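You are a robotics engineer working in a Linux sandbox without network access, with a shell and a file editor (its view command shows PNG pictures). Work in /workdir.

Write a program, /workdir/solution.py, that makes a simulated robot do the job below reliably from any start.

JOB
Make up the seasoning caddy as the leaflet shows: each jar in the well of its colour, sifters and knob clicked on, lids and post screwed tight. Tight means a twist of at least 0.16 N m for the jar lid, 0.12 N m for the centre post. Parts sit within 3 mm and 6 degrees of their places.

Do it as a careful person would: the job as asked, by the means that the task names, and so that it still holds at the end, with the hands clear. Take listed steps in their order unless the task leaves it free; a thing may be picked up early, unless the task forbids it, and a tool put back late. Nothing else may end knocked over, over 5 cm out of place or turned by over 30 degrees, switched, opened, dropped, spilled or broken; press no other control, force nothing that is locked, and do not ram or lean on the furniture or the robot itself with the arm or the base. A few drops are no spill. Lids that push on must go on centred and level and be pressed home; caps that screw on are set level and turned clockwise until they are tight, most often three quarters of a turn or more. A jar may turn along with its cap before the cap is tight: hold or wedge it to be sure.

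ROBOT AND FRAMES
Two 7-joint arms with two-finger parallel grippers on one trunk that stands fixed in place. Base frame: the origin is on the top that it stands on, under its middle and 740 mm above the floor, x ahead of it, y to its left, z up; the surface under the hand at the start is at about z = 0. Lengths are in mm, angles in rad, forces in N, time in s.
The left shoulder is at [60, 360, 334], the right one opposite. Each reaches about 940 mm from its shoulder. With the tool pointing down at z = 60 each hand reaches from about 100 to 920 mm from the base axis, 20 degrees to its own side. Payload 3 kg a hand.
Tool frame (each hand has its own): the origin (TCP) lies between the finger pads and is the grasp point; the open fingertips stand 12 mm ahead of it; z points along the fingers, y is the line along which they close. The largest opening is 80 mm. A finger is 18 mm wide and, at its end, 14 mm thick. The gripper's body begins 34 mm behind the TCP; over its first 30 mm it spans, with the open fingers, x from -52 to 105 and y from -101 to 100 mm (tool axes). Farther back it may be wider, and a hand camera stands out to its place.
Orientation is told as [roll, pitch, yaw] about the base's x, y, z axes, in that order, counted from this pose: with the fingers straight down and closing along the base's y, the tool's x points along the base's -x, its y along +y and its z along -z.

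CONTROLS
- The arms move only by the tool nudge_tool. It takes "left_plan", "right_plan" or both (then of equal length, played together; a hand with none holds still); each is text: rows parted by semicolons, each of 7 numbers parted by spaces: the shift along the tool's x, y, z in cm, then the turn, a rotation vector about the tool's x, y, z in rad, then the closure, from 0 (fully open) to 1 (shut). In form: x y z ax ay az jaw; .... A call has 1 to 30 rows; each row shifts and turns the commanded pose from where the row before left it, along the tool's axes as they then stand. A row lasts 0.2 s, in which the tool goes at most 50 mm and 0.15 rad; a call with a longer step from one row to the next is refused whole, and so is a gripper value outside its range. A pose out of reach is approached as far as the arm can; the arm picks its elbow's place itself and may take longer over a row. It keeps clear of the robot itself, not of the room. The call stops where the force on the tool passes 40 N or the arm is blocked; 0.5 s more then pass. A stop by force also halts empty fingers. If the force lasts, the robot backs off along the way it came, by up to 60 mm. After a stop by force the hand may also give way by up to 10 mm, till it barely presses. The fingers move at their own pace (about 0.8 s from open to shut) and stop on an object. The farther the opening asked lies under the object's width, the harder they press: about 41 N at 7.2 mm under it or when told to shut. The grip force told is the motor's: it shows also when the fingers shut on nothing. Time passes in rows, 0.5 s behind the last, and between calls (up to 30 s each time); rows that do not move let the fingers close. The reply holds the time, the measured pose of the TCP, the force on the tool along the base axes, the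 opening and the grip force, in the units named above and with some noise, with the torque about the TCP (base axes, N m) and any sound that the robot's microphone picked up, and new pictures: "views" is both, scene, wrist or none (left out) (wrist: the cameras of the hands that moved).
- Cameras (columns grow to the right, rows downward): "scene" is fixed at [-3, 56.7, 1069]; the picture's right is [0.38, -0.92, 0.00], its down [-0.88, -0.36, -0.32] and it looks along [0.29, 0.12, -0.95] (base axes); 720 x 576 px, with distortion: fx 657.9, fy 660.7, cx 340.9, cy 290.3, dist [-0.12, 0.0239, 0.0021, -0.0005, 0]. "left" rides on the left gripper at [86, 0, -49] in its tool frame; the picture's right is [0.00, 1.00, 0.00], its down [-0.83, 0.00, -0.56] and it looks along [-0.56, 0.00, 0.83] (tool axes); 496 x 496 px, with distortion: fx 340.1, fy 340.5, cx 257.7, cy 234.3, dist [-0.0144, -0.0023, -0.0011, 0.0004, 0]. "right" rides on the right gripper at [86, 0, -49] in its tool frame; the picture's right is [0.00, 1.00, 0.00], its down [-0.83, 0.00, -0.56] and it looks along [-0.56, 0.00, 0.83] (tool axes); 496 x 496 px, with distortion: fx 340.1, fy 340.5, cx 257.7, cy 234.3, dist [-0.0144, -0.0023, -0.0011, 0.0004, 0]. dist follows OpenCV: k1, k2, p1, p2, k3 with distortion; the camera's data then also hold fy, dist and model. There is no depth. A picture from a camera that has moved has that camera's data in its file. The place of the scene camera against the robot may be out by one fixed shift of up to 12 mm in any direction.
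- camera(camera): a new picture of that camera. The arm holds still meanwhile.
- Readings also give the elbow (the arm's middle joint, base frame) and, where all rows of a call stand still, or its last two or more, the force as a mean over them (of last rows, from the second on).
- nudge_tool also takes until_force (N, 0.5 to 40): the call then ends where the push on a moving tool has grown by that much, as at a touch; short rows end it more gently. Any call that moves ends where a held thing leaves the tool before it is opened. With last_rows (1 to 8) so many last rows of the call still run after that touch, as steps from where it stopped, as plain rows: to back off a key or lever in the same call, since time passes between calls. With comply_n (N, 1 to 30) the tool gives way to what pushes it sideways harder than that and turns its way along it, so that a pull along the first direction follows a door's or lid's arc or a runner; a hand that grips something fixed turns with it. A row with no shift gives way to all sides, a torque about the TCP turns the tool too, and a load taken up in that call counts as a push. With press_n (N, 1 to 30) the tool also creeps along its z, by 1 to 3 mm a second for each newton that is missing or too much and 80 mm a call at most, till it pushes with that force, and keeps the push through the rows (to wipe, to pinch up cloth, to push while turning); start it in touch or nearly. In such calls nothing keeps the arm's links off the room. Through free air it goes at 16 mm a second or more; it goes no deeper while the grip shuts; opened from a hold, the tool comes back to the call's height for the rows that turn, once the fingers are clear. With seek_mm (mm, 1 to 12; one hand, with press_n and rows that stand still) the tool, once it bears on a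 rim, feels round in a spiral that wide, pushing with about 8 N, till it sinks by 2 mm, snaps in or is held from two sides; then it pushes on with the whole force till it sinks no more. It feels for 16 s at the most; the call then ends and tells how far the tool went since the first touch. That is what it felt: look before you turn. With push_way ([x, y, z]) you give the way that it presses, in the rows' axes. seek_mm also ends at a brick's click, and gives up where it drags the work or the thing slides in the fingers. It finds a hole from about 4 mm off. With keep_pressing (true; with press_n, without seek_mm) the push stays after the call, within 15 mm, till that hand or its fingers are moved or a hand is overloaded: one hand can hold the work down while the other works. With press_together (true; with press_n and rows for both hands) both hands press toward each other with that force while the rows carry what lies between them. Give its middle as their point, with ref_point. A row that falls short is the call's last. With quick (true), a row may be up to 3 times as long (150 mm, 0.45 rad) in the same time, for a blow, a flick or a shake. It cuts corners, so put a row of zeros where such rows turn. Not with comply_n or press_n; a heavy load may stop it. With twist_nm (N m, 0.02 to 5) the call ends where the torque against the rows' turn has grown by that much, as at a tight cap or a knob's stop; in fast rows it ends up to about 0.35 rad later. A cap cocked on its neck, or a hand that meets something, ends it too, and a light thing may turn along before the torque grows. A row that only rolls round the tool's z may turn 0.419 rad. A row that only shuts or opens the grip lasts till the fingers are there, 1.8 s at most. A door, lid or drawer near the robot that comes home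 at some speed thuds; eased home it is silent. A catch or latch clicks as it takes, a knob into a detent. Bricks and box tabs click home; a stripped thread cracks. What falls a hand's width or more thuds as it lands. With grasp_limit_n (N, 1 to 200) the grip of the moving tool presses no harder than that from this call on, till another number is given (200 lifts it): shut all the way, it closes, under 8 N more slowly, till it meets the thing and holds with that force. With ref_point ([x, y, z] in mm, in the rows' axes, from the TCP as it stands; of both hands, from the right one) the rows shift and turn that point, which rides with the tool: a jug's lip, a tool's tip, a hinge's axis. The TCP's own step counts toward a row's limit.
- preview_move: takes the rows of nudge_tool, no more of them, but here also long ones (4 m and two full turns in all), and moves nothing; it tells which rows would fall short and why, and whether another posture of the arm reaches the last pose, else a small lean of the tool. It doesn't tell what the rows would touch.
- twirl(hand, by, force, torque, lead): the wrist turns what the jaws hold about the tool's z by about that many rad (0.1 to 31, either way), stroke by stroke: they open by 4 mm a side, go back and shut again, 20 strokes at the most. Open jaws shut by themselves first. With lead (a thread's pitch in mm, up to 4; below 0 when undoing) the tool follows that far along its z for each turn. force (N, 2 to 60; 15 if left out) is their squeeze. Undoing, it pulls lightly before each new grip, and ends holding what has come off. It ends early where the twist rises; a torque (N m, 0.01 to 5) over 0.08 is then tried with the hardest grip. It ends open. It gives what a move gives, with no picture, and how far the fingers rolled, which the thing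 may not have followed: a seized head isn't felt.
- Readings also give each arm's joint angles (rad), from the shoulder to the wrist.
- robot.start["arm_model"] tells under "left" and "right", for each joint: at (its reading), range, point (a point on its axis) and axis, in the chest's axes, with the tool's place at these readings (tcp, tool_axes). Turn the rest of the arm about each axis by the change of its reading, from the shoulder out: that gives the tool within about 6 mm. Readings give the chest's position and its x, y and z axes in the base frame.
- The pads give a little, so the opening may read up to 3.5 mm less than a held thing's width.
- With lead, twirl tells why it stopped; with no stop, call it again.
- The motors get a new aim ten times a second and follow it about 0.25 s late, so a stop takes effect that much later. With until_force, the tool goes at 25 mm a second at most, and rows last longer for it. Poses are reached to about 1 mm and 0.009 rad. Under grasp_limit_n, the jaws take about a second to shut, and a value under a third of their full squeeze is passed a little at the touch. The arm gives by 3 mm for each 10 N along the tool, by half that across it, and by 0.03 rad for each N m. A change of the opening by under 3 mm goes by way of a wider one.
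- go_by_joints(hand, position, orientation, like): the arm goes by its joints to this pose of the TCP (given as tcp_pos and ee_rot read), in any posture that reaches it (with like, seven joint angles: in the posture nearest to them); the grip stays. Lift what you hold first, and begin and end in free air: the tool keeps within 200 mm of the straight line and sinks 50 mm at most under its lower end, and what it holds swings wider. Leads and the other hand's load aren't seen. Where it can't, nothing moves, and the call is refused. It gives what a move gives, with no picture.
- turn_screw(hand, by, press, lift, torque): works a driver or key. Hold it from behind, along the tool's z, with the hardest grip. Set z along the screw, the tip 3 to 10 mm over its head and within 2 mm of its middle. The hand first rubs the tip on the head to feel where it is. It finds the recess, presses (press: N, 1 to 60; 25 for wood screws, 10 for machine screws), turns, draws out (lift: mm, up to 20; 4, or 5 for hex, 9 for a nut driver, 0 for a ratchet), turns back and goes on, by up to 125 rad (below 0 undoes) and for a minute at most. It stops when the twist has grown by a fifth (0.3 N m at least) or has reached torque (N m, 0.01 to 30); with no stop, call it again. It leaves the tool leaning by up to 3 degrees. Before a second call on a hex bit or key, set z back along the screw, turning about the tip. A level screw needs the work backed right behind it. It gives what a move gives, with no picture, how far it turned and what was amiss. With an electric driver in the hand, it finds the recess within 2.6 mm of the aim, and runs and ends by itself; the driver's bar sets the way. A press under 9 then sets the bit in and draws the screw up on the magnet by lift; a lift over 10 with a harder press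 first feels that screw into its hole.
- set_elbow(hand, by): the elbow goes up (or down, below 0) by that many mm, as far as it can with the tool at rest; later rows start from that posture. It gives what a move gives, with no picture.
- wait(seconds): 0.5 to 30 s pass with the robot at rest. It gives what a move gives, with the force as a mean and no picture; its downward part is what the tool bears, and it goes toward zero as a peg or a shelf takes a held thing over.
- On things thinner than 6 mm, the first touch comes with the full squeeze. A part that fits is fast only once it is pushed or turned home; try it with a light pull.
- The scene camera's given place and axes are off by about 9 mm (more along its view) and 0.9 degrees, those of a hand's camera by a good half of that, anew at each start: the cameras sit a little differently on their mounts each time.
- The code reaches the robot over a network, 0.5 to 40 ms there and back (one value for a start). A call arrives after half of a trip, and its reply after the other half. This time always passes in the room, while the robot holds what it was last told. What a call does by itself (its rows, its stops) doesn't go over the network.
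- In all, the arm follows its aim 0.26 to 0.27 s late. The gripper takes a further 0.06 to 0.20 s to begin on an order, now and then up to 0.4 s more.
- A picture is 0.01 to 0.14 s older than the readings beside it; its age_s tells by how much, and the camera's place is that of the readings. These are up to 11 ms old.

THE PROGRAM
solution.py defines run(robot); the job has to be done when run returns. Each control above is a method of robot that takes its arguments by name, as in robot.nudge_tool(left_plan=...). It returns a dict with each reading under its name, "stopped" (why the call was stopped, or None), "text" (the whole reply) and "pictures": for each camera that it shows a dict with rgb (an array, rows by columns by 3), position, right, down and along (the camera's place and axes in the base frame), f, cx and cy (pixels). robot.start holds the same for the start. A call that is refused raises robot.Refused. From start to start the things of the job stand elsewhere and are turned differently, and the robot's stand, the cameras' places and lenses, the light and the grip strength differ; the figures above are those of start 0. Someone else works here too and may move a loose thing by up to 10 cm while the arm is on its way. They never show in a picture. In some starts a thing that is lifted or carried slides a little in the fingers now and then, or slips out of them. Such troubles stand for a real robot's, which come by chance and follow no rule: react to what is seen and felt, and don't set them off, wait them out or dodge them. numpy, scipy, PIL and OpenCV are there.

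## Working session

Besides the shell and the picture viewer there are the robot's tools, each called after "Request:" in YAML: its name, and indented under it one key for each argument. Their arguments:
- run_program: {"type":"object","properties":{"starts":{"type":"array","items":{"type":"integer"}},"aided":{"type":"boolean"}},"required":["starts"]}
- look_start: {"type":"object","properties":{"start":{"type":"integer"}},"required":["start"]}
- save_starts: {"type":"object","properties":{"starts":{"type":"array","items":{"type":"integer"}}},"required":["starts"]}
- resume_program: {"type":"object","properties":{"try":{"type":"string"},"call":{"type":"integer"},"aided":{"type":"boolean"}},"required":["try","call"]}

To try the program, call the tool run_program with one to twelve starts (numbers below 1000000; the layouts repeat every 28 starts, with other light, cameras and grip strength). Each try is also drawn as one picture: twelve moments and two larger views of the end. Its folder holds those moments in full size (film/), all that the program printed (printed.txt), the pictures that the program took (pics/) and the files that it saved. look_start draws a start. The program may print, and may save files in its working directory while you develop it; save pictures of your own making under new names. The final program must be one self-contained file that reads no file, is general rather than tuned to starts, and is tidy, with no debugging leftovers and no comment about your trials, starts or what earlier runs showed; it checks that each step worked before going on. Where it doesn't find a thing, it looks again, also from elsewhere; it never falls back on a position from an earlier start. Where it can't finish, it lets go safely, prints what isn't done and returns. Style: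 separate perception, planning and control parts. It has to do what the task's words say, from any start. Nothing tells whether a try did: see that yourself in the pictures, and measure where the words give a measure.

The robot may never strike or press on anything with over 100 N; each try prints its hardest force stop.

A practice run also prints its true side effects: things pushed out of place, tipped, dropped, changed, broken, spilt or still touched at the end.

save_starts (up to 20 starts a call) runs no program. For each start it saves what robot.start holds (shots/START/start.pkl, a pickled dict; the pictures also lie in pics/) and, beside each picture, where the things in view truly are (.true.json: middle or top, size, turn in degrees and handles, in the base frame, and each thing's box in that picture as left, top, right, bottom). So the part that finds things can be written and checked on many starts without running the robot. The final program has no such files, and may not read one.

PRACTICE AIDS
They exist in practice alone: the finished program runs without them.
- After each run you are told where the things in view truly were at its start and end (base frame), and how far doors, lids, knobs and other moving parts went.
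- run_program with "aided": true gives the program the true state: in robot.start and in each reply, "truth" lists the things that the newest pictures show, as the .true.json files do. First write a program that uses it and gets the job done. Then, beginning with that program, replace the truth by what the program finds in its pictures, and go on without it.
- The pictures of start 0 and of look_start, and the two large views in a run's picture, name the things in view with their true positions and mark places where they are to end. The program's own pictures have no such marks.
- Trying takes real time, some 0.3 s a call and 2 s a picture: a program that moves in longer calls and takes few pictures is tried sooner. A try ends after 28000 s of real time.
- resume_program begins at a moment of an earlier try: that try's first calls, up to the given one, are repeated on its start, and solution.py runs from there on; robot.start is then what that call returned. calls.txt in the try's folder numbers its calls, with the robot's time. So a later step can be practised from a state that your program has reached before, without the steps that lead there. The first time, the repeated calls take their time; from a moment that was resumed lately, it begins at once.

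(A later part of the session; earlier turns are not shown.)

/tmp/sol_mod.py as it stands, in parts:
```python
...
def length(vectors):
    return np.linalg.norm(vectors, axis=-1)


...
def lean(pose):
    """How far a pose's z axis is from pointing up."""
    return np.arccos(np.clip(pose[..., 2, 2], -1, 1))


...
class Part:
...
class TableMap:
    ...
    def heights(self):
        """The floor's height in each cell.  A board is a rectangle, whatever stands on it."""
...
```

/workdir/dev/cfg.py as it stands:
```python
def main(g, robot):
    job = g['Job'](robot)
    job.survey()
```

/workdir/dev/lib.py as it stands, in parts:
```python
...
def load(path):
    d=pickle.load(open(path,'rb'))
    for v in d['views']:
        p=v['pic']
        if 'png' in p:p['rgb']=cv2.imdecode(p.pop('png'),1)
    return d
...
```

Request:
run_program:
  starts: [1,2,4,5,9,12,14,15,16,17,19,20]
  aided: true

```text
start 1: the program ran to its end; ended at 125 s after 63 calls; force stops 0; side effects: none; picture: runs/013_start1/film.png
truly, at the start (base frame, mm): caddy base middle [310.0, 510.0, 20.0], turned -90.0 degrees; paprika jar middle [65.0, 784.0, 48.0], turned 139.0 degrees; turmeric jar middle [500.0, 960.0, 48.0], turned 163.0 degrees; oregano jar middle [252.0, 772.0, 56.0], turned -137.0 degrees; garlic jar middle [90.0, 686.0, 48.0], turned 85.0 degrees; pepper jar middle [213.0, 899.0, 56.0], turned 102.0 degrees; sifter middle [134.0, 524.0, 5.0], turned -81.0 degrees; jar lid middle [223.0, 0.0, 11.0], turned -177.0 degrees; sifter middle [305.0, 47.0, 10.0], turned 131.0 degrees; jar lid middle [209.0, 103.0, 19.0], turned -5.0 degrees; sifter middle [350.0, 116.0, 13.0], turned 69.0 degrees; jar lid middle [433.0, 123.0, 15.0], turned -54.0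 degrees; sifter middle [375.0, 357.0, 13.0], turned -90.0 degrees; jar lid middle [115.0, 223.0, 11.0], turned 73.0 degrees; jar lid middle [243.0, 324.0, 19.0], turned -148.0 degrees; centre post middle [232.0, 664.0, 77.0], turned -174.0 degrees
truly, at the end (base frame, mm): caddy base middle [310.0, 510.0, 20.0], turned -90.0 degrees; paprika jar middle [65.0, 784.0, 48.0], turned 139.0 degrees; oregano jar middle [252.0, 772.0, 56.0], turned -137.0 degrees; garlic jar middle [90.0, 686.0, 48.0], turned 85.0 degrees; pepper jar middle [213.0, 899.0, 56.0], turned 102.0 degrees; sifter middle [134.0, 524.0, 5.0], turned -81.0 degrees; jar lid middle [223.0, 0.0, 11.0], turned -177.0 degrees; sifter middle [305.0, 47.0, 10.0], turned 131.0 degrees; jar lid middle [209.0, 103.0, 19.0], turned -5.0 degrees; sifter middle [350.0, 116.0, 13.0], turned 69.0 degrees; jar lid middle [433.0, 123.0, 15.0], turned -54.0 degrees; sifter middle [375.0, 357.0, 13.0], turned -90.0 degrees; jar lid middle [115.0, 223.0, 11.0], turned 73.0 degrees; sifter middle [134.0, 101.0, 5.0], turned 30.0 degrees; jar lid middle [243.0, 324.0, 19.0], turned -148.0 degrees; centre post middle [232.0, 664.0, 77.0], turned -174.0 degrees
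lacking {}
t 124.5 calls 63 cpu 67

start 2: the program ran to its end; ended at 115 s after 60 calls; force stops 0; side effects: none; picture: runs/013_start2/film.png
truly, at the start (base frame, mm): caddy base middle [310.0, 210.0, 20.0], turned -90.0 degrees; paprika jar middle [115.0, 226.0, 48.0], turned -168.0 degrees; turmeric jar middle [389.0, 623.0, 56.0], turned -30.0 degrees; pepper jar middle [423.0, 509.0, 56.0], turned -2.0 degrees; sifter middle [153.0, 22.0, 5.0], turned -16.0 degrees; jar lid middle [283.0, -304.0, 11.0], turned 28.0 degrees; sifter middle [236.0, 2.0, 13.0], turned -149.0 degrees; jar lid middle [222.0, -75.0, 19.0], turned -177.0 degrees; sifter middle [111.0, -81.0, 5.0], turned -168.0 degrees; jar lid middle [296.0, -171.0, 19.0], turned -87.0 degrees; sifter middle [413.0, -185.0, 13.0], turned -130.0 degrees; jar lid middle [134.0, -259.0, 11.0], turned -175.0 degrees; sifter middle [41.0, -130.0, 5.0], turned 78.0 degrees; jar lid middle [381.0, 11.0, 19.0], turned 24.0 degrees; centre post middle [320.0, 647.0, 77.0], turned -164.0 degrees; carrying knob middle [342.0, 468.0, 23.0], turned -104.0 degrees
truly, at the end (base frame, mm): caddy base middle [310.0, 210.0, 20.0], turned -90.0 degrees; paprika jar middle [115.0, 226.0, 48.0], turned -168.0 degrees; turmeric jar middle [389.0, 623.0, 56.0], turned -30.0 degrees; pepper jar middle [423.0, 509.0, 56.0], turned -2.0 degrees; sifter middle [153.0, 22.0, 5.0], turned -16.0 degrees; jar lid middle [283.0, -304.0, 11.0], turned 28.0 degrees; sifter middle [236.0, 2.0, 13.0], turned -149.0 degrees; jar lid middle [222.0, -75.0, 19.0], turned -177.0 degrees; sifter middle [111.0, -81.0, 5.0], turned -168.0 degrees; jar lid middle [296.0, -171.0, 19.0], turned -87.0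 degrees; sifter middle [413.0, -185.0, 13.0], turned -130.0 degrees; jar lid middle [134.0, -259.0, 11.0], turned -175.0 degrees; sifter middle [41.0, -130.0, 5.0], turned 78.0 degrees; jar lid middle [381.0, 11.0, 19.0], turned 24.0 degrees; carrying knob middle [342.0, 468.0, 23.0], turned -104.0 degrees; seasoning caddy leaflet middle [609.0, 181.0, 133.0], turned -90.0 degrees
lacking {}
t 115.3 calls 60 cpu 77

start 4: the program ran to its end; ended at 107 s after 57 calls; force stops 0; side effects: none; picture: runs/013_start4/film.png
truly, at the start (base frame, mm): caddy base middle [260.0, 460.0, 20.0], turned -90.0 degrees; paprika jar middle [269.0, 886.0, 56.0], turned 70.0 degrees; turmeric jar middle [238.0, 632.0, 56.0], turned 114.0 degrees; oregano jar middle [475.0, 798.0, 48.0], turned 112.0 degrees; garlic jar middle [265.0, 734.0, 56.0], turned -125.0 degrees; pepper jar middle [111.0, 642.0, 48.0], turned 177.0 degrees; sifter middle [81.0, 496.0, 5.0], turned -140.0 degrees; jar lid middle [-27.0, 223.0, 11.0], turned -16.0 degrees; sifter middle [270.0, 3.0, 11.0], turned 154.0 degrees; jar lid middle [329.0, 229.0, 19.0], turned 179.0 degrees; sifter middle [101.0, 208.0, 5.0], turned -177.0 degrees; jar lid middle [18.0, 100.0, 11.0], turned -158.0 degrees; sifter middle [458.0, 139.0, 5.0], turned -163.0 degrees; jar lid middle [146.0, -54.0, 11.0], turned -2.0 degrees; sifter middle [304.0, 96.0, 13.0], turned -99.0 degrees; jar lid middle [513.0, 215.0, 11.0], turned 0.0 degrees
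truly, at the end (base frame, mm): caddy base middle [260.0, 460.0, 20.0], turned -90.0 degrees; paprika jar middle [269.0, 886.0, 56.0], turned 70.0 degrees; turmeric jar middle [238.0, 632.0, 56.0], turned 114.0 degrees; sifter middle [81.0, 496.0, 5.0], turned -140.0 degrees; jar lid middle [-27.0, 223.0, 11.0], turned -16.0 degrees; sifter middle [270.0, 3.0, 11.0], turned 154.0 degrees; jar lid middle [329.0, 229.0, 19.0], turned 179.0 degrees; sifter middle [101.0, 208.0, 5.0], turned -177.0 degrees; jar lid middle [18.0, 100.0, 11.0], turned -158.0 degrees; sifter middle [458.0, 139.0, 5.0], turned -163.0 degrees; jar lid middle [146.0, -54.0, 11.0], turned -2.0 degrees; sifter middle [304.0, 96.0, 13.0], turned -99.0 degrees; jar lid middle [513.0, 215.0, 11.0], turned 0.0 degrees; carrying knob middle [64.0, 796.0, 15.0], turned 163.0 degrees; seasoning caddy leaflet middle [530.0, 512.0, 133.0], turned -93.0 degrees; beige cutting board middle [260.0, 755.0, 4.0], turned -90.0 degrees
lacking {}
t 106.7 calls 57 cpu 55

start 5: the program ran to its end; ended at 110 s after 59 calls; force stops 0; side effects: none; picture: runs/013_start5/film.png
truly, at the start (base frame, mm): caddy base middle [292.0, 308.0, 20.0], turned -88.0 degrees; paprika jar middle [100.0, 591.0, 48.0], turned -137.0 degrees; turmeric jar middle [413.0, 633.0, 56.0], turned 57.0 degrees; oregano jar middle [503.0, 705.0, 22.0], turned -78.0 degrees; garlic jar middle [147.0, 753.0, 48.0], turned 140.0 degrees; pepper jar middle [346.0, 503.0, 56.0], turned -118.0 degrees; sifter middle [80.0, 166.0, 5.0], turned -62.0 degrees; sifter middle [198.0, -119.0, 11.0], turned 24.0 degrees; jar lid middle [387.0, -35.0, 19.0], turned -163.0 degrees; sifter middle [404.0, -121.0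, 13.0], turned 103.0 degrees; jar lid middle [192.0, -203.0, 11.0], turned 23.0 degrees; sifter middle [220.0, -32.0, 13.0], turned -8.0 degrees; jar lid middle [311.0, 39.0, 19.0], turned 115.0 degrees; sifter middle [395.0, -202.0, 5.0], turned 97.0 degrees; jar lid middle [403.0, 128.0, 19.0], turned 135.0 degrees; centre post middle [292.0, 724.0, 77.0], turned 66.0 degrees
truly, at the end (base frame, mm): caddy base middle [292.0, 308.0, 20.0], turned -88.0 degrees; paprika jar middle [100.0, 591.0, 48.0], turned -137.0 degrees; turmeric jar middle [413.0, 633.0, 56.0], turned 57.0 degrees; oregano jar middle [503.0, 705.0, 22.0], turned -78.0 degrees; garlic jar middle [147.0, 753.0, 48.0], turned 140.0 degrees; pepper jar middle [346.0, 503.0, 56.0], turned -118.0 degrees; sifter middle [80.0, 166.0, 5.0], turned -62.0 degrees; sifter middle [198.0, -119.0, 11.0], turned 24.0 degrees; jar lid middle [387.0, -35.0, 19.0], turned -163.0 degrees; jar lid middle [192.0, -203.0, 11.0], turned 23.0 degrees; sifter middle [220.0, -32.0, 13.0], turned -8.0 degrees; jar lid middle [311.0, 39.0, 19.0], turned 115.0 degrees; jar lid middle [403.0, 128.0, 19.0], turned 135.0 degrees; centre post middle [292.0, 724.0, 77.0], turned 66.0 degrees; carrying knob middle [224.0, 827.0, 15.0], turned 121.0 degrees; teal cutting board middle [310.0, 15.0, 4.0], turned -90.0 degrees
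lacking {}
t 110.3 calls 59 cpu 64

start 9: the program ran to its end; ended at 118 s after 59 calls; force stops 0; side effects: none; picture: runs/013_start9/film.png
truly, at the start (base frame, mm): caddy base middle [310.0, 210.0, 20.0], turned -90.0 degrees; paprika jar middle [401.0, 469.0, 56.0], turned 71.0 degrees; turmeric jar middle [318.0, 614.0, 56.0], turned 123.0 degrees; oregano jar middle [106.0, 121.0, 48.0], turned -100.0 degrees; garlic jar middle [266.0, 712.0, 48.0], turned -43.0 degrees; pepper jar middle [326.0, 514.0, 56.0], turned -179.0 degrees; sifter middle [286.0, -289.0, 5.0], turned -112.0 degrees; jar lid middle [568.0, -52.0, 11.0], turned -50.0 degrees; sifter middle [325.0, -20.0, 13.0], turned 136.0 degrees; jar lid middle [265.0, -193.0, 19.0], turned 174.0 degrees; sifter middle [416.0, 27.0, 13.0], turned -91.0 degrees; jar lid middle [300.0, -113.0, 19.0], turned -71.0 degrees; sifter middle [67.0, -121.0, 5.0], turned -74.0 degrees; jar lid middle [218.0, 7.0, 19.0], turned -115.0 degrees; sifter middle [68.0, -187.0, 5.0], turned 74.0 degrees; jar lid middle [362.0, -234.0, 19.0], turned -14.0 degrees
truly, at the end (base frame, mm): caddy base middle [310.0, 210.0, 20.0], turned -90.0 degrees; paprika jar middle [401.0, 469.0, 56.0], turned 71.0 degrees; turmeric jar middle [318.0, 614.0, 56.0], turned 123.0 degrees; oregano jar middle [106.0, 121.0, 48.0], turned -100.0 degrees; pepper jar middle [326.0, 514.0, 56.0], turned -179.0 degrees; sifter middle [286.0, -289.0, 5.0], turned -112.0 degrees; jar lid middle [568.0, -52.0, 11.0], turned -50.0 degrees; sifter middle [325.0, -20.0, 13.0], turned 136.0 degrees; jar lid middle [265.0, -193.0, 19.0], turned 174.0 degrees; sifter middle [416.0, 27.0, 13.0], turned -91.0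 degrees; jar lid middle [300.0, -113.0, 19.0], turned -71.0 degrees; sifter middle [67.0, -121.0, 5.0], turned -74.0 degrees; jar lid middle [218.0, 7.0, 19.0], turned -115.0 degrees; sifter middle [68.0, -187.0, 5.0], turned 74.0 degrees; jar lid middle [362.0, -234.0, 19.0], turned -14.0 degrees; centre post middle [394.0, 619.0, 77.0], turned -31.0 degrees
lacking {}
t 118.0 calls 59 cpu 56

start 12: the program ran to its end; ended at 123 s after 61 calls; force stops 0; side effects: none; picture: runs/013_start12/film.png
truly, at the start (base frame, mm): caddy base middle [329.0, 228.0, 20.0], turned -93.0 degrees; paprika jar middle [410.0, 643.0, 56.0], turned 91.0 degrees; turmeric jar middle [71.0, 489.0, 48.0], turned 3.0 degrees; garlic jar middle [398.0, 472.0, 56.0], turned 68.0 degrees; pepper jar middle [257.0, 410.0, 56.0], turned -179.0 degrees; sifter middle [368.0, 20.0, 13.0], turned 155.0 degrees; jar lid middle [136.0, 71.0, 11.0], turned 126.0 degrees; sifter middle [344.0, -65.0, 13.0], turned -55.0 degrees; jar lid middle [224.0, -74.0, 19.0], turned -91.0 degrees; sifter middle [486.0, -52.0, 5.0], turned 50.0 degrees; jar lid middle [416.0, -290.0, 11.0], turned -171.0 degrees; jar lid middle [141.0, -79.0, 11.0], turned 103.0 degrees; jar lid middle [60.0, -152.0, 11.0], turned 164.0 degrees; centre post middle [391.0, 551.0, 77.0], turned 153.0 degrees; carrying knob middle [214.0, 671.0, 23.0], turned -169.0 degrees; beige cutting board middle [312.0, 520.0, 4.0], turned -91.0 degrees
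truly, at the end (base frame, mm): caddy base middle [329.0, 228.0, 20.0], turned -93.0 degrees; paprika jar middle [410.0, 643.0, 56.0], turned 91.0 degrees; turmeric jar middle [71.0, 489.0, 48.0], turned 3.0 degrees; garlic jar middle [398.0, 472.0, 56.0], turned 68.0 degrees; pepper jar middle [257.0, 410.0, 56.0], turned -179.0 degrees; sifter middle [368.0, 20.0, 13.0], turned 155.0 degrees; jar lid middle [136.0, 71.0, 11.0], turned 126.0 degrees; sifter middle [344.0, -65.0, 13.0], turned -55.0 degrees; jar lid middle [224.0, -74.0, 19.0], turned -91.0 degrees; sifter middle [486.0, -52.0, 5.0], turned 50.0 degrees; jar lid middle [416.0, -290.0, 11.0], turned -171.0 degrees; jar lid middle [141.0, -79.0, 11.0], turned 103.0 degrees; jar lid middle [60.0, -152.0, 11.0], turned 164.0 degrees; centre post middle [391.0, 551.0, 77.0], turned 153.0 degrees; carrying knob middle [214.0, 671.0, 23.0], turned -169.0 degrees; seasoning caddy leaflet middle [621.0, 235.0, 133.0], turned -100.0 degrees
lacking {}
t 122.9 calls 61 cpu 75

start 14: the program ran to its end; ended at 115 s after 59 calls; force stops 0; side effects: none; picture: runs/013_start14/film.png
truly, at the start (base frame, mm): caddy base middle [315.0, 309.0, 20.0], turned -89.0 degrees; paprika jar middle [146.0, 692.0, 22.0], turned -84.0 degrees; turmeric jar middle [400.0, 797.0, 48.0], turned -87.0 degrees; oregano jar middle [410.0, 581.0, 56.0], turned 117.0 degrees; garlic jar middle [99.0, 632.0, 48.0], turned 110.0 degrees; pepper jar middle [253.0, 521.0, 56.0], turned 55.0 degrees; sifter middle [81.0, 73.0, 5.0], turned 133.0 degrees; jar lid middle [526.0, -61.0, 11.0], turned 127.0 degrees; sifter middle [399.0, 65.0, 13.0], turned 87.0 degrees; jar lid middle [240.0, 48.0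, 19.0], turned -118.0 degrees; sifter middle [157.0, 129.0, 5.0], turned 111.0 degrees; jar lid middle [338.0, 13.0, 19.0], turned -4.0 degrees; jar lid middle [265.0, -201.0, 11.0], turned 113.0 degrees; sifter middle [211.0, -79.0, 13.0], turned 168.0 degrees; jar lid middle [336.0, 77.0, 19.0], turned -1.0 degrees; centre post middle [259.0, 751.0, 77.0], turned -2.0 degrees
truly, at the end (base frame, mm): caddy base middle [315.0, 309.0, 20.0], turned -89.0 degrees; paprika jar middle [146.0, 692.0, 22.0], turned -84.0 degrees; turmeric jar middle [400.0, 797.0, 48.0], turned -87.0 degrees; oregano jar middle [410.0, 581.0, 56.0], turned 117.0 degrees; garlic jar middle [99.0, 632.0, 48.0], turned 110.0 degrees; pepper jar middle [253.0, 521.0, 56.0], turned 55.0 degrees; sifter middle [81.0, 73.0, 5.0], turned 133.0 degrees; jar lid middle [526.0, -61.0, 11.0], turned 127.0 degrees; jar lid middle [338.0, 13.0, 19.0], turned -4.0 degrees; sifter middle [123.0, 242.0, 5.0], turned 64.0 degrees; jar lid middle [265.0, -201.0, 11.0], turned 113.0 degrees; sifter middle [211.0, -79.0, 13.0], turned 168.0 degrees; centre post middle [259.0, 751.0, 77.0], turned -2.0 degrees; carrying knob middle [368.0, 710.0, 23.0], turned 5.0 degrees; teal cutting board middle [310.0, 15.0, 4.0], turned -90.0 degrees; seasoning caddy leaflet middle [545.0, 213.0, 133.0], turned -91.0 degrees
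lacking {}
t 115.3 calls 59 cpu 56

start 15: the program ran to its end; ended at 121 s after 65 calls; force stops 0; side effects: none; picture: runs/013_start15/film.png
truly, at the start (base frame, mm): caddy base middle [320.0, 408.0, 20.0], turned -91.0 degrees; paprika jar middle [284.0, 579.0, 56.0], turned 69.0 degrees; turmeric jar middle [183.0, 799.0, 22.0], turned 90.0 degrees; oregano jar middle [426.0, 776.0, 56.0], turned -125.0 degrees; garlic jar middle [354.0, 565.0, 56.0], turned -76.0 degrees; pepper jar middle [297.0, 844.0, 56.0], turned -70.0 degrees; sifter middle [310.0, 98.0, 13.0], turned -110.0 degrees; jar lid middle [317.0, 230.0, 19.0], turned -99.0 degrees; sifter middle [137.0, 147.0, 5.0], turned 2.0 degrees; jar lid middle [385.0, 125.0, 19.0], turned -36.0 degrees; sifter middle [209.0, -33.0, 11.0], turned -130.0 degrees; jar lid middle [119.0, 3.0, 11.0], turned 117.0 degrees; sifter middle [388.0, 5.0, 13.0], turned -2.0 degrees; jar lid middle [582.0, 152.0, 11.0], turned 66.0 degrees; sifter middle [391.0, -87.0, 5.0], turned 83.0 degrees; jar lid middle [310.0, -31.0, 19.0], turned -123.0 degrees
truly, at the end (base frame, mm): caddy base middle [320.0, 408.0, 20.0], turned -91.0 degrees; paprika jar middle [284.0, 579.0, 56.0], turned 69.0 degrees; turmeric jar middle [183.0, 799.0, 22.0], turned 90.0 degrees; oregano jar middle [426.0, 776.0, 56.0], turned -125.0 degrees; garlic jar middle [354.0, 565.0, 56.0], turned -76.0 degrees; pepper jar middle [297.0, 844.0, 56.0], turned -70.0 degrees; sifter middle [310.0, 98.0, 13.0], turned -110.0 degrees; jar lid middle [317.0, 230.0, 19.0], turned -99.0 degrees; sifter middle [137.0, 147.0, 5.0], turned 2.0 degrees; jar lid middle [385.0, 125.0, 19.0], turned -36.0 degrees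; sifter middle [209.0, -33.0, 11.0], turned -130.0 degrees; jar lid middle [119.0, 3.0, 11.0], turned 117.0 degrees; sifter middle [388.0, 5.0, 13.0], turned -2.0 degrees; jar lid middle [582.0, 152.0, 11.0], turned 66.0 degrees; sifter middle [391.0, -87.0, 5.0], turned 83.0 degrees; jar lid middle [310.0, -31.0, 19.0], turned -123.0 degrees
lacking {}
t 121.4 calls 65 cpu 66

start 16: the program ran to its end; ended at 110 s after 55 calls; force stops 0; side effects: none; picture: runs/013_start16/film.png
truly, at the start (base frame, mm): caddy base middle [318.0, 312.0, 20.0], turned -91.0 degrees; paprika jar middle [417.0, 756.0, 56.0], turned -89.0 degrees; turmeric jar middle [549.0, 589.0, 48.0], turned -17.0 degrees; oregano jar middle [152.0, 698.0, 48.0], turned -91.0 degrees; garlic jar middle [238.0, 694.0, 56.0], turned -167.0 degrees; pepper jar middle [316.0, 721.0, 56.0], turned -56.0 degrees; sifter middle [278.0, 51.0, 13.0], turned -167.0 degrees; jar lid middle [203.0, -120.0, 19.0], turned 17.0 degrees; sifter middle [140.0, 186.0, 5.0], turned 171.0 degrees; jar lid middle [311.0, -202.0, 11.0], turned -64.0 degrees; sifter middle [510.0, 55.0, 5.0], turned 174.0 degrees; jar lid middle [328.0, -55.0, 19.0], turned 104.0 degrees; sifter middle [402.0, 88.0, 13.0], turned -173.0 degrees; jar lid middle [99.0, 10.0, 11.0], turned 122.0 degrees; sifter middle [174.0, 67.0, 5.0], turned -1.0 degrees; jar lid middle [415.0, -60.0, 19.0], turned 152.0 degrees
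truly, at the end (base frame, mm): caddy base middle [318.0, 312.0, 20.0], turned -91.0 degrees; paprika jar middle [417.0, 756.0, 56.0], turned -89.0 degrees; turmeric jar middle [549.0, 589.0, 48.0], turned -17.0 degrees; oregano jar middle [152.0, 698.0, 48.0], turned -91.0 degrees; garlic jar middle [238.0, 694.0, 56.0], turned -167.0 degrees; pepper jar middle [316.0, 721.0, 56.0], turned -56.0 degrees; jar lid middle [203.0, -120.0, 19.0], turned 17.0 degrees; jar lid middle [311.0, -202.0, 11.0], turned -64.0 degrees; sifter middle [510.0, 55.0, 5.0], turned 174.0 degrees; jar lid middle [328.0, -55.0, 19.0], turned 104.0 degrees; sifter middle [402.0, 88.0, 13.0], turned -173.0 degrees; jar lid middle [99.0, 10.0, 11.0], turned 122.0 degrees; jar lid middle [415.0, -60.0, 19.0], turned 152.0 degrees; centre post middle [262.0, 818.0, 69.0], turned 58.0 degrees; teal cutting board middle [310.0, 15.0, 4.0], turned -90.0 degrees; seasoning caddy leaflet middle [613.0, 322.0, 133.0], turned -82.0 degrees
lacking {}
t 109.5 calls 55 cpu 56

start 17: the program ran to its end; ended at 115 s after 59 calls; force stops 0; side effects: none; picture: runs/013_start17/film.png
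truly, at the start (base frame, mm): caddy base middle [313.0, 208.0, 20.0], turned -90.0 degrees; paprika jar middle [529.0, 495.0, 48.0], turned 99.0 degrees; garlic jar middle [375.0, 391.0, 56.0], turned 108.0 degrees; pepper jar middle [209.0, 740.0, 48.0], turned 135.0 degrees; sifter middle [282.0, 16.0, 13.0], turned -6.0 degrees; jar lid middle [377.0, -188.0, 19.0], turned -72.0 degrees; sifter middle [416.0, -35.0, 13.0], turned 154.0 degrees; jar lid middle [226.0, -205.0, 19.0], turned -115.0 degrees; sifter middle [134.0, 89.0, 5.0], turned 169.0 degrees; jar lid middle [232.0, -53.0, 19.0], turned -66.0 degrees; sifter middle [230.0, -295.0, 5.0], turned 167.0 degrees; jar lid middle [76.0, -87.0, 11.0], turned -51.0 degrees; sifter middle [517.0, -47.0, 5.0], turned 170.0 degrees; jar lid middle [457.0, -146.0, 11.0], turned -37.0 degrees; centre post middle [347.0, 515.0, 77.0], turned -4.0 degrees; carrying knob middle [306.0, 579.0, 23.0], turned 173.0 degrees
truly, at the end (base frame, mm): caddy base middle [313.0, 208.0, 20.0], turned -90.0 degrees; paprika jar middle [529.0, 495.0, 48.0], turned 99.0 degrees; garlic jar middle [375.0, 391.0, 56.0], turned 108.0 degrees; pepper jar middle [209.0, 740.0, 48.0], turned 135.0 degrees; sifter middle [282.0, 16.0, 13.0], turned -6.0 degrees; jar lid middle [377.0, -188.0, 19.0], turned -72.0 degrees; sifter middle [416.0, -35.0, 13.0], turned 154.0 degrees; jar lid middle [226.0, -205.0, 19.0], turned -115.0 degrees; jar lid middle [232.0, -53.0, 19.0], turned -66.0 degrees; sifter middle [230.0, -295.0, 5.0], turned 167.0 degrees; jar lid middle [76.0, -87.0, 11.0], turned -51.0 degrees; sifter middle [517.0, -47.0, 5.0], turned 170.0 degrees; jar lid middle [457.0, -146.0, 11.0], turned -37.0 degrees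; centre post middle [347.0, 515.0, 77.0], turned -4.0 degrees; teal cutting board middle [310.0, -85.0, 4.0], turned -90.0 degrees; beige cutting board middle [310.0, 505.0, 4.0], turned -90.0 degrees
lacking {}
t 115.3 calls 59 cpu 59

start 19: the program ran to its end; ended at 104 s after 57 calls; force stops 0; side effects: none; picture: runs/013_start19/film.png
truly, at the start (base frame, mm): caddy base middle [310.0, 10.0, 20.0], turned -90.0 degrees; paprika jar middle [256.0, 213.0, 56.0], turned 61.0 degrees; turmeric jar middle [111.0, 231.0, 48.0], turned -95.0 degrees; oregano jar middle [475.0, 332.0, 22.0], turned -57.0 degrees; garlic jar middle [241.0, 422.0, 56.0], turned -36.0 degrees; sifter middle [118.0, 53.0, 5.0], turned 106.0 degrees; jar lid middle [345.0, -225.0, 19.0], turned -88.0 degrees; sifter middle [50.0, -211.0, 5.0], turned 174.0 degrees; jar lid middle [405.0, -368.0, 19.0], turned -118.0 degrees; sifter middle [521.0, -217.0, 5.0], turned -115.0 degrees; jar lid middle [118.0, -207.0, 11.0], turned -63.0 degrees; sifter middle [236.0, -181.0, 13.0], turned 86.0 degrees; jar lid middle [422.0, -222.0, 18.0], turned -176.0 degrees; sifter middle [414.0, -500.0, 5.0], turned -98.0 degrees; jar lid middle [277.0, -336.0, 19.0], turned 159.0 degrees; centre post middle [220.0, 297.0, 77.0], turned -150.0 degrees
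truly, at the end (base frame, mm): caddy base middle [310.0, 10.0, 20.0], turned -90.0 degrees; paprika jar middle [256.0, 213.0, 56.0], turned 61.0 degrees; turmeric jar middle [111.0, 231.0, 48.0], turned -95.0 degrees; sifter middle [118.0, 53.0, 5.0], turned 106.0 degrees; jar lid middle [345.0, -225.0, 19.0], turned -88.0 degrees; sifter middle [50.0, -211.0, 5.0], turned 174.0 degrees; jar lid middle [405.0, -368.0, 19.0], turned -118.0 degrees; sifter middle [521.0, -217.0, 5.0], turned -115.0 degrees; jar lid middle [118.0, -207.0, 11.0], turned -63.0 degrees; sifter middle [236.0, -181.0, 13.0], turned 86.0 degrees; jar lid middle [422.0, -222.0, 18.0], turned -176.0 degrees; sifter middle [414.0, -500.0, 5.0], turned -98.0 degrees; jar lid middle [277.0, -336.0, 19.0], turned 159.0 degrees; centre post middle [220.0, 297.0, 77.0], turned -150.0 degrees; carrying knob middle [127.0, 133.0, 15.0], turned 4.0 degrees; seasoning caddy leaflet middle [569.0, 94.0, 133.0], turned -90.0 degrees
lacking {}
t 104.4 calls 57 cpu 63

start 20: the program ran to its end; ended at 109 s after 57 calls; force stops 0; side effects: none; picture: runs/013_start20/film.png
truly, at the start (base frame, mm): caddy base middle [328.0, -81.0, 20.0], turned -90.0 degrees; paprika jar middle [254.0, 256.0, 56.0], turned -2.0 degrees; turmeric jar middle [414.0, 199.0, 56.0], turned 95.0 degrees; garlic jar middle [150.0, -35.0, 48.0], turned 32.0 degrees; pepper jar middle [253.0, 149.0, 56.0], turned 137.0 degrees; sifter middle [248.0, -508.0, 13.0], turned 69.0 degrees; jar lid middle [149.0, -127.0, 11.0], turned -140.0 degrees; sifter middle [564.0, -333.0, 5.0], turned 82.0 degrees; jar lid middle [430.0, -440.0, 16.0], turned 77.0 degrees; sifter middle [342.0, -456.0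, 13.0], turned -85.0 degrees; jar lid middle [327.0, -603.0, 11.0], turned -117.0 degrees; sifter middle [319.0, -384.0, 13.0], turned 154.0 degrees; jar lid middle [210.0, -339.0, 19.0], turned 171.0 degrees; sifter middle [237.0, -257.0, 13.0], turned 15.0 degrees; jar lid middle [244.0, -595.0, 11.0], turned -154.0 degrees; centre post middle [254.0, 73.0, 77.0], turned -60.0 degrees
truly, at the end (base frame, mm): caddy base middle [328.0, -81.0, 20.0], turned -90.0 degrees; paprika jar middle [254.0, 256.0, 56.0], turned -2.0 degrees; turmeric jar middle [414.0, 199.0, 56.0], turned 95.0 degrees; oregano jar middle [143.0, 102.0, 48.0], turned -152.0 degrees; garlic jar middle [150.0, -35.0, 48.0], turned 32.0 degrees; pepper jar middle [253.0, 149.0, 56.0], turned 137.0 degrees; sifter middle [248.0, -508.0, 13.0], turned 69.0 degrees; jar lid middle [149.0, -127.0, 11.0], turned -140.0 degrees; sifter middle [564.0, -333.0, 5.0], turned 82.0 degrees; jar lid middle [430.0, -440.0, 16.0], turned 77.0 degrees; sifter middle [342.0, -456.0, 13.0], turned -85.0 degrees; jar lid middle [327.0, -603.0, 11.0], turned -117.0 degrees; sifter middle [319.0, -384.0, 13.0], turned 154.0 degrees; jar lid middle [210.0, -339.0, 19.0], turned 171.0 degrees; sifter middle [237.0, -257.0, 13.0], turned 15.0 degrees; jar lid middle [244.0, -595.0, 11.0], turned -154.0 degrees
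lacking {}
t 108.8 calls 57 cpu 66
```

```bash
cd /workdir; cat > dev/rec.py <<'EOF'
from dev.p0 import *
def rec(folder):return pickle.load(open(f'/workdir/runs/{folder}/rec.pkl','rb'))
def truth0(r):
    T=[]
    for rep in [r['start']]+[x[2] for x in r['rec'] if x[2]]:
        for t in rep.get('truth',[]):
            if t['name'] in NAME and not any(u['name']==t['name'] and length(np.array(u['centre'])-t['centre'])<5 for u in T):T.append(t)
    return T
def restore(job,st,sums):
    s=job.scene
    s.parts=[Part(n,p) for n,p,_ in st['parts']]
    for p,(_,_,b) in zip(s.parts,st['parts']):p.base=None if b is None else s.parts[b]
    s.leaflets,s.clutter,s.walls,s.near_walls=st['leaflets'],st['clutter'],st['walls'],st['near_walls']
    s.table.sums=sums;s.floor=s.table.heights()
    for h,c in job.cameras.items():c.mount,c.error,c.cast=st['cams'][h]
if __name__=='__main__':
  for f in sys.argv[1:]:
    r=rec(f.split('/')[-1]);T=truth0(r);out=[]
    for n,pose,_ in r['check'][0]['parts']:
        p=Part(n,pose);c=[t for t in T if NAME[t['name']]==n]
        if not c:out.append(n+' untold');continue
        t=min(c,key=lambda t:length(p.middle-t['centre']));e=p.middle-t['centre']
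        if length(e)>2.5 or abs(np.degrees(lean(pose))-t['tilt'])>3:out.append(f"{n} {e.round(0)} {np.degrees(lean(pose)):.0f}:{t['tilt']}")
    print(f,' | '.join(out))
EOF
python -m dev.rec runs/013_*; grep -h "refused\|did not" runs/013_*/log.txt | cut -c1-330 | head; echo > dev/cfg.py
```

```text
runs/013_start1 blue jar [ 0.  1. -4.] 2:0 | knob [ 1. -0.  0.] 14:25
runs/013_start12 knob [ 0. -1. -0.] 10:0
runs/013_start14 blue jar [-0. -1. -3.] 0:0 | knob untold
runs/013_start15 sifter [-1.  0. -5.] 5:20
runs/013_start16 
runs/013_start17 
runs/013_start19 knob untold
runs/013_start2 lid [-0. -0. -3.] 2:0 | lid [-1.  1. -3.] 1:0 | sifter [-2.  0. -3.] 0:0 | sifter [-1.  1. -3.] 0:0 | sifter [-4.  0. -6.] 1:0
runs/013_start20 green jar [-1. -0. -3.] 2:0 | knob untold
runs/013_start4 sifter [-1.  1. -2.] 12:21
runs/013_start5 
runs/013_start9 knob untold
  #62 go_by_joints go_by_joints was refused: it found no way there; nothing moved [1.09, -0.03, -0.04, 3.0, -0.99, 1.29, -0.15]
  #1 go_by_joints go_by_joints was refused: it found no way there; nothing moved [0.05, -1.25, 0.47, 2.34, 0.51, 1.16, -0.71]
```

Request:
run_program:
  starts: [23,24,25,26]
  aided: true

```text
start 23: the program ran to its end; ended at 621 s after 336 calls; force stops 0; side effects: caddy jar4 is still touched; picture: runs/014_start23/film.png
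truly, at the start (base frame, mm): caddy base middle [310.0, 210.0, 20.0], turned -90.0 degrees; paprika jar middle [126.0, 200.0, 48.0], turned -158.0 degrees; turmeric jar middle [238.0, 518.0, 56.0], turned -177.0 degrees; garlic jar middle [407.0, 663.0, 56.0], turned -14.0 degrees; pepper jar middle [287.0, 392.0, 56.0], turned -168.0 degrees; sifter middle [63.0, -84.0, 5.0], turned -171.0 degrees; jar lid middle [401.0, -116.0, 19.0], turned -1.0 degrees; sifter middle [297.0, 54.0, 13.0], turned -54.0 degrees; jar lid middle [262.0, -139.0, 19.0], turned 135.0 degrees; sifter middle [293.0, -56.0, 13.0], turned -139.0 degrees; jar lid middle [98.0, -217.0, 11.0], turned 144.0 degrees; sifter middle [423.0, 28.0, 11.0], turned -49.0 degrees; jar lid middle [126.0, 1.0, 11.0], turned 79.0 degrees; sifter middle [428.0, -283.0, 5.0], turned 138.0 degrees; jar lid middle [219.0, -14.0, 19.0], turned -91.0 degrees; centre post middle [389.0, 430.0, 77.0], turned 162.0 degrees
truly, at the end (base frame, mm): caddy base middle [310.0, 210.0, 20.0], turned -90.0 degrees; paprika jar middle [238.0, 211.0, 58.0], turned 179.0 degrees; turmeric jar middle [288.0, 141.0, 58.0], turned 162.0 degrees; garlic jar middle [369.0, 252.0, 58.0], turned -54.0 degrees; pepper jar middle [119.0, 695.0, 449.0], turned 169.0 degrees; sifter middle [63.0, -84.0, 5.0], turned -171.0 degrees; jar lid middle [401.0, -116.0, 19.0], turned -1.0 degrees; sifter middle [297.0, 54.0, 13.0], turned -54.0 degrees; jar lid middle [262.0, -139.0, 19.0], turned 135.0 degrees; sifter middle [293.0, -56.0, 13.0], turned -139.0 degrees; jar lid middle [98.0, -217.0, 11.0], turned 144.0 degrees; sifter middle [423.0, 28.0, 11.0], turned -49.0 degrees; jar lid middle [126.0, 1.0, 11.0], turned 79.0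 degrees; sifter middle [428.0, -283.0, 5.0], turned 138.0 degrees; jar lid middle [219.0, -14.0, 19.0], turned -91.0 degrees; centre post middle [389.0, 430.0, 77.0], turned 162.0 degrees
lacking {}
Setback: the green jar lies otherwise than it seemed from afar
Setback: go_by_joints was refused: it found no way there; nothing moved
Setback: the blue jar lies otherwise than it seemed from afar
Setback: the green jar lies otherwise than it seemed from afar
Setback: the green jar lies otherwise than it seemed from afar
Setback: go_by_joints was refused: it found no way there; nothing moved
Setback: the blue jar lies otherwise than it seemed from afar
Setback: the blue jar lies otherwise than it seemed from afar
Setback: the green jar lies otherwise than it seemed from afar
Setback: the green jar lies otherwise than it seemed from afar
Setback: the blue jar lies otherwise than it seemed from afar
Setback: go_by_joints was refused: it found no way there; nothing moved
Setback: go_by_joints was refused: it found no way there; nothing moved
Stopped: the jar step was given up
While withdrawing: go_by_joints was refused: it found no way there; nothing moved
Not fitted: 1 x green jar, 1 x blue jar, 1 x post, 1 x knob, 5 x lid, 5 x sifter
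t 620.5 calls 336 cpu 212

start 24: the program ran to its end; ended at 312 s after 184 calls; force stops 1, the hardest at 40 N; side effects: caddy jar4 is still touched; picture: runs/014_start24/film.png
truly, at the start (base frame, mm): caddy base middle [310.0, 210.0, 20.0], turned -90.0 degrees; paprika jar middle [126.0, 497.0, 22.0], turned 154.0 degrees; turmeric jar middle [177.0, 555.0, 52.0], turned -48.0 degrees; oregano jar middle [393.0, 653.0, 56.0], turned -159.0 degrees; garlic jar middle [413.0, 434.0, 56.0], turned 4.0 degrees; pepper jar middle [333.0, 437.0, 56.0], turned 10.0 degrees; sifter middle [241.0, -119.0, 13.0], turned 20.0 degrees; jar lid middle [385.0, -189.0, 19.0], turned 92.0 degrees; sifter middle [154.0, 65.0, 5.0], turned -106.0 degrees; jar lid middle [194.0, -287.0, 11.0], turned 16.0 degrees; sifter middle [114.0, 142.0, 5.0], turned 8.0 degrees; jar lid middle [353.0, -115.0, 19.0], turned -25.0 degrees; sifter middle [427.0, -51.0, 10.0], turned -2.0 degrees; jar lid middle [132.0, -26.0, 11.0], turned -63.0 degrees; sifter middle [281.0, 10.0, 13.0], turned -46.0 degrees; jar lid middle [277.0, -298.0, 11.0], turned -81.0 degrees
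truly, at the end (base frame, mm): caddy base middle [310.0, 210.0, 20.0], turned -90.0 degrees; paprika jar middle [126.0, 497.0, 22.0], turned 154.0 degrees; turmeric jar middle [288.0, 142.0, 58.0], turned 162.0 degrees; oregano jar middle [368.0, 168.0, 58.0], turned 54.0 degrees; garlic jar middle [413.0, 434.0, 56.0], turned 4.0 degrees; pepper jar middle [121.0, 700.0, 435.0], turned 81.0 degrees; sifter middle [241.0, -119.0, 13.0], turned 20.0 degrees; jar lid middle [385.0, -189.0, 19.0], turned 92.0 degrees; sifter middle [154.0, 65.0, 5.0], turned -106.0 degrees; jar lid middle [194.0, -287.0, 11.0], turned 16.0 degrees; sifter middle [114.0, 142.0, 5.0], turned 8.0 degrees; jar lid middle [353.0, -115.0, 19.0], turned -25.0 degrees; sifter middle [427.0, -51.0, 10.0], turned -2.0 degrees; jar lid middle [132.0, -26.0, 11.0], turned -63.0 degrees; sifter middle [281.0, 10.0, 13.0], turned -46.0 degrees; jar lid middle [277.0, -298.0, 11.0], turned -81.0 degrees
lacking {}
Setback: the left arm did not arrive: None
Setback: something lies where the blue jar was to be put down
Setback: the left arm did not arrive: stopped (left hand): the force on the tool passed its limit at 40 N (the readings are from after the stop); the commanded pose is now the measured one
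Setback: the left arm did not arrive: None
Setback: something lies where the blue jar was to be put down
Setback: the left arm did not arrive: stopped (left hand): the arm was blocked (forearm on something outside); the commanded pose is now the measured one
Setback: the left arm did not arrive: stopped (left hand): the arm was blocked (forearm on something outside); the commanded pose is now the measured one
Setback: the left arm did not arrive: stopped (left hand): the arm was blocked (forearm on something outside); the commanded pose is now the measured one
Setback: the left arm did not arrive: stopped (left hand): the arm was blocked (forearm on something outside); the commanded pose is now the measured one
Setback: the left arm did not arrive: stopped (left hand): the arm was blocked (forearm on something outside); the commanded pose is now the measured one
Setback: the left arm did not arrive: stopped (left hand): the arm was blocked (forearm on something outside); the commanded pose is now the measured one
Setback: the left arm did not arrive: stopped (left hand): the arm was blocked (forearm on something outside); the commanded pose is now the measured one
Setback: the left arm did not arrive: stopped (left hand): the arm was blocked (forearm on something outside); the commanded pose is now the measured one
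Stopped: the jar step was given up
While withdrawing: the left arm did not arrive: stopped (left hand): the arm was blocked (forearm on something outside); the commanded pose is now the measured one
Not fitted: 1 x red jar, 1 x purple jar, 1 x blue jar, 1 x post, 1 x knob, 5 x lid, 5 x sifter
t 312.4 calls 184 cpu 103

start 25: the program ran to its end; ended at 551 s after 311 calls; force stops 0; side effects: none; picture: runs/014_start25/film.png
truly, at the start (base frame, mm): caddy base middle [275.0, 206.0, 20.0], turned -86.0 degrees; paprika jar middle [367.0, 601.0, 56.0], turned -82.0 degrees; turmeric jar middle [395.0, 526.0, 56.0], turned -58.0 degrees; oregano jar middle [276.0, 425.0, 56.0], turned 13.0 degrees; garlic jar middle [419.0, 370.0, 56.0], turned -116.0 degrees; pepper jar middle [215.0, 639.0, 56.0], turned 124.0 degrees; sifter middle [235.0, 35.0, 13.0], turned -90.0 degrees; jar lid middle [345.0, -83.0, 19.0], turned 88.0 degrees; sifter middle [310.0, 35.0, 13.0], turned -90.0 degrees; jar lid middle [147.0, -21.0, 11.0], turned -58.0 degrees; sifter middle [397.0, -10.0, 13.0], turned -176.0 degrees; jar lid middle [422.0, -104.0, 18.0], turned -171.0 degrees; sifter middle [361.0, -290.0, 5.0], turned 160.0 degrees; jar lid middle [288.0, -196.0, 19.0], turned 124.0 degrees; sifter middle [289.0, -301.0, 5.0], turned 111.0 degrees; jar lid middle [81.0, -211.0, 11.0], turned 105.0 degrees
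truly, at the end (base frame, mm): caddy base middle [275.0, 206.0, 20.0], turned -86.0 degrees; paprika jar middle [476.0, 656.0, 48.0], turned 180.0 degrees; turmeric jar middle [257.0, 136.0, 58.0], turned -104.0 degrees; oregano jar middle [628.0, 512.0, 48.0], turned 90.0 degrees; garlic jar middle [331.0, 251.0, 58.0], turned -50.0 degrees; pepper jar middle [380.0, 518.0, 56.0], turned 90.0 degrees; sifter middle [235.0, 35.0, 13.0], turned -90.0 degrees; jar lid middle [345.0, -83.0, 19.0], turned 88.0 degrees; sifter middle [310.0, 35.0, 13.0], turned -90.0 degrees; jar lid middle [147.0, -21.0, 11.0], turned -58.0 degrees; sifter middle [397.0, -10.0, 13.0], turned -176.0 degrees; jar lid middle [422.0, -104.0, 18.0], turned -171.0 degrees; sifter middle [361.0, -290.0, 5.0], turned 160.0 degrees; jar lid middle [288.0, -196.0, 19.0], turned 124.0 degrees; sifter middle [289.0, -301.0, 5.0], turned 111.0 degrees; jar lid middle [81.0, -211.0, 11.0], turned 105.0 degrees
lacking {}
Setback: go_by_joints was refused: it found no way there; nothing moved
Setback: the red jar lies otherwise than it seemed from afar
Setback: the blue jar lies otherwise than it seemed from afar
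Setback: the blue jar lies otherwise than it seemed from afar
Setback: the red jar lies otherwise than it seemed from afar
Setback: the red jar lies otherwise than it seemed from afar
Setback: the blue jar is not where it was
Setback: the green jar lies otherwise than it seemed from afar
Setback: the red jar lies otherwise than it seemed from afar
Setback: the red jar lies otherwise than it seemed from afar
Setback: the green jar lies otherwise than it seemed from afar
Setback: the red jar lies otherwise than it seemed from afar
Setback: the green jar lies otherwise than it seemed from afar
Stopped: the jar step was given up
Not fitted: 1 x red jar, 1 x green jar, 1 x blue jar, 1 x post, 1 x knob, 5 x lid, 5 x sifter
t 551.0 calls 311 cpu 204

start 26: the program ran to its end; ended at 248 s after 112 calls; force stops 0; side effects: none; picture: runs/014_start26/film.png
truly, at the start (base frame, mm): caddy base middle [310.0, 110.0, 20.0], turned -90.0 degrees; paprika jar middle [466.0, 587.0, 22.0], turned 120.0 degrees; turmeric jar middle [258.0, 515.0, 56.0], turned -118.0 degrees; garlic jar middle [368.0, 338.0, 56.0], turned 174.0 degrees; pepper jar middle [391.0, 629.0, 48.0], turned -119.0 degrees; sifter middle [93.0, 84.0, 5.0], turned -140.0 degrees; jar lid middle [236.0, -215.0, 19.0], turned 166.0 degrees; sifter middle [352.0, -246.0, 13.0], turned -58.0 degrees; jar lid middle [293.0, -396.0, 11.0], turned 60.0 degrees; sifter middle [401.0, -179.0, 13.0], turned -96.0 degrees; jar lid middle [116.0, -203.0, 11.0], turned 23.0 degrees; sifter middle [321.0, -145.0, 13.0], turned 79.0 degrees; jar lid middle [207.0, -136.0, 19.0], turned 60.0 degrees; sifter middle [108.0, -10.0, 5.0], turned 34.0 degrees; jar lid middle [385.0, -351.0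, 17.0], turned -68.0 degrees; centre post middle [306.0, 305.0, 77.0], turned 122.0 degrees
truly, at the end (base frame, mm): caddy base middle [310.0, 110.0, 20.0], turned -90.0 degrees; paprika jar middle [466.0, 587.0, 22.0], turned 120.0 degrees; turmeric jar middle [289.0, 41.0, 58.0], turned 162.0 degrees; garlic jar middle [368.0, 338.0, 56.0], turned 174.0 degrees; pepper jar middle [289.0, 178.0, 58.0], turned 18.0 degrees; sifter middle [93.0, 84.0, 5.0], turned -140.0 degrees; jar lid middle [236.0, -215.0, 19.0], turned 166.0 degrees; sifter middle [352.0, -246.0, 13.0], turned -58.0 degrees; jar lid middle [293.0, -396.0, 11.0], turned 60.0 degrees; sifter middle [401.0, -179.0, 13.0], turned -96.0 degrees; jar lid middle [116.0, -203.0, 11.0], turned 23.0 degrees; sifter middle [321.0, -145.0, 13.0], turned 79.0 degrees; jar lid middle [207.0, -136.0, 19.0], turned 60.0 degrees; sifter middle [108.0, -10.0, 5.0], turned 34.0 degrees; jar lid middle [385.0, -351.0, 17.0], turned -68.0 degrees; centre post middle [306.0, 305.0, 77.0], turned 122.0 degrees
lacking {}
Setback: there is no way for the left arm
Setback: go_by_joints was refused: it found no way there; nothing moved
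Setback: go_by_joints was refused: it found no way there; nothing moved
Setback: go_by_joints was refused: it found no way there; nothing moved
Setback: go_by_joints was refused: it found no way there; nothing moved
Setback: go_by_joints was refused: it found no way there; nothing moved
Setback: go_by_joints was refused: it found no way there; nothing moved
Setback: go_by_joints was refused: it found no way there; nothing moved
Setback: go_by_joints was refused: it found no way there; nothing moved
Setback: go_by_joints was refused: it found no way there; nothing moved
Setback: go_by_joints was refused: it found no way there; nothing moved
Setback: go_by_joints was refused: it found no way there; nothing moved
Setback: go_by_joints was refused: it found no way there; nothing moved
Stopped: the jar step was given up
Not fitted: 1 x red jar, 1 x green jar, 1 x purple jar, 1 x post, 1 x knob, 5 x lid, 5 x sifter
t 247.5 calls 112 cpu 137
```

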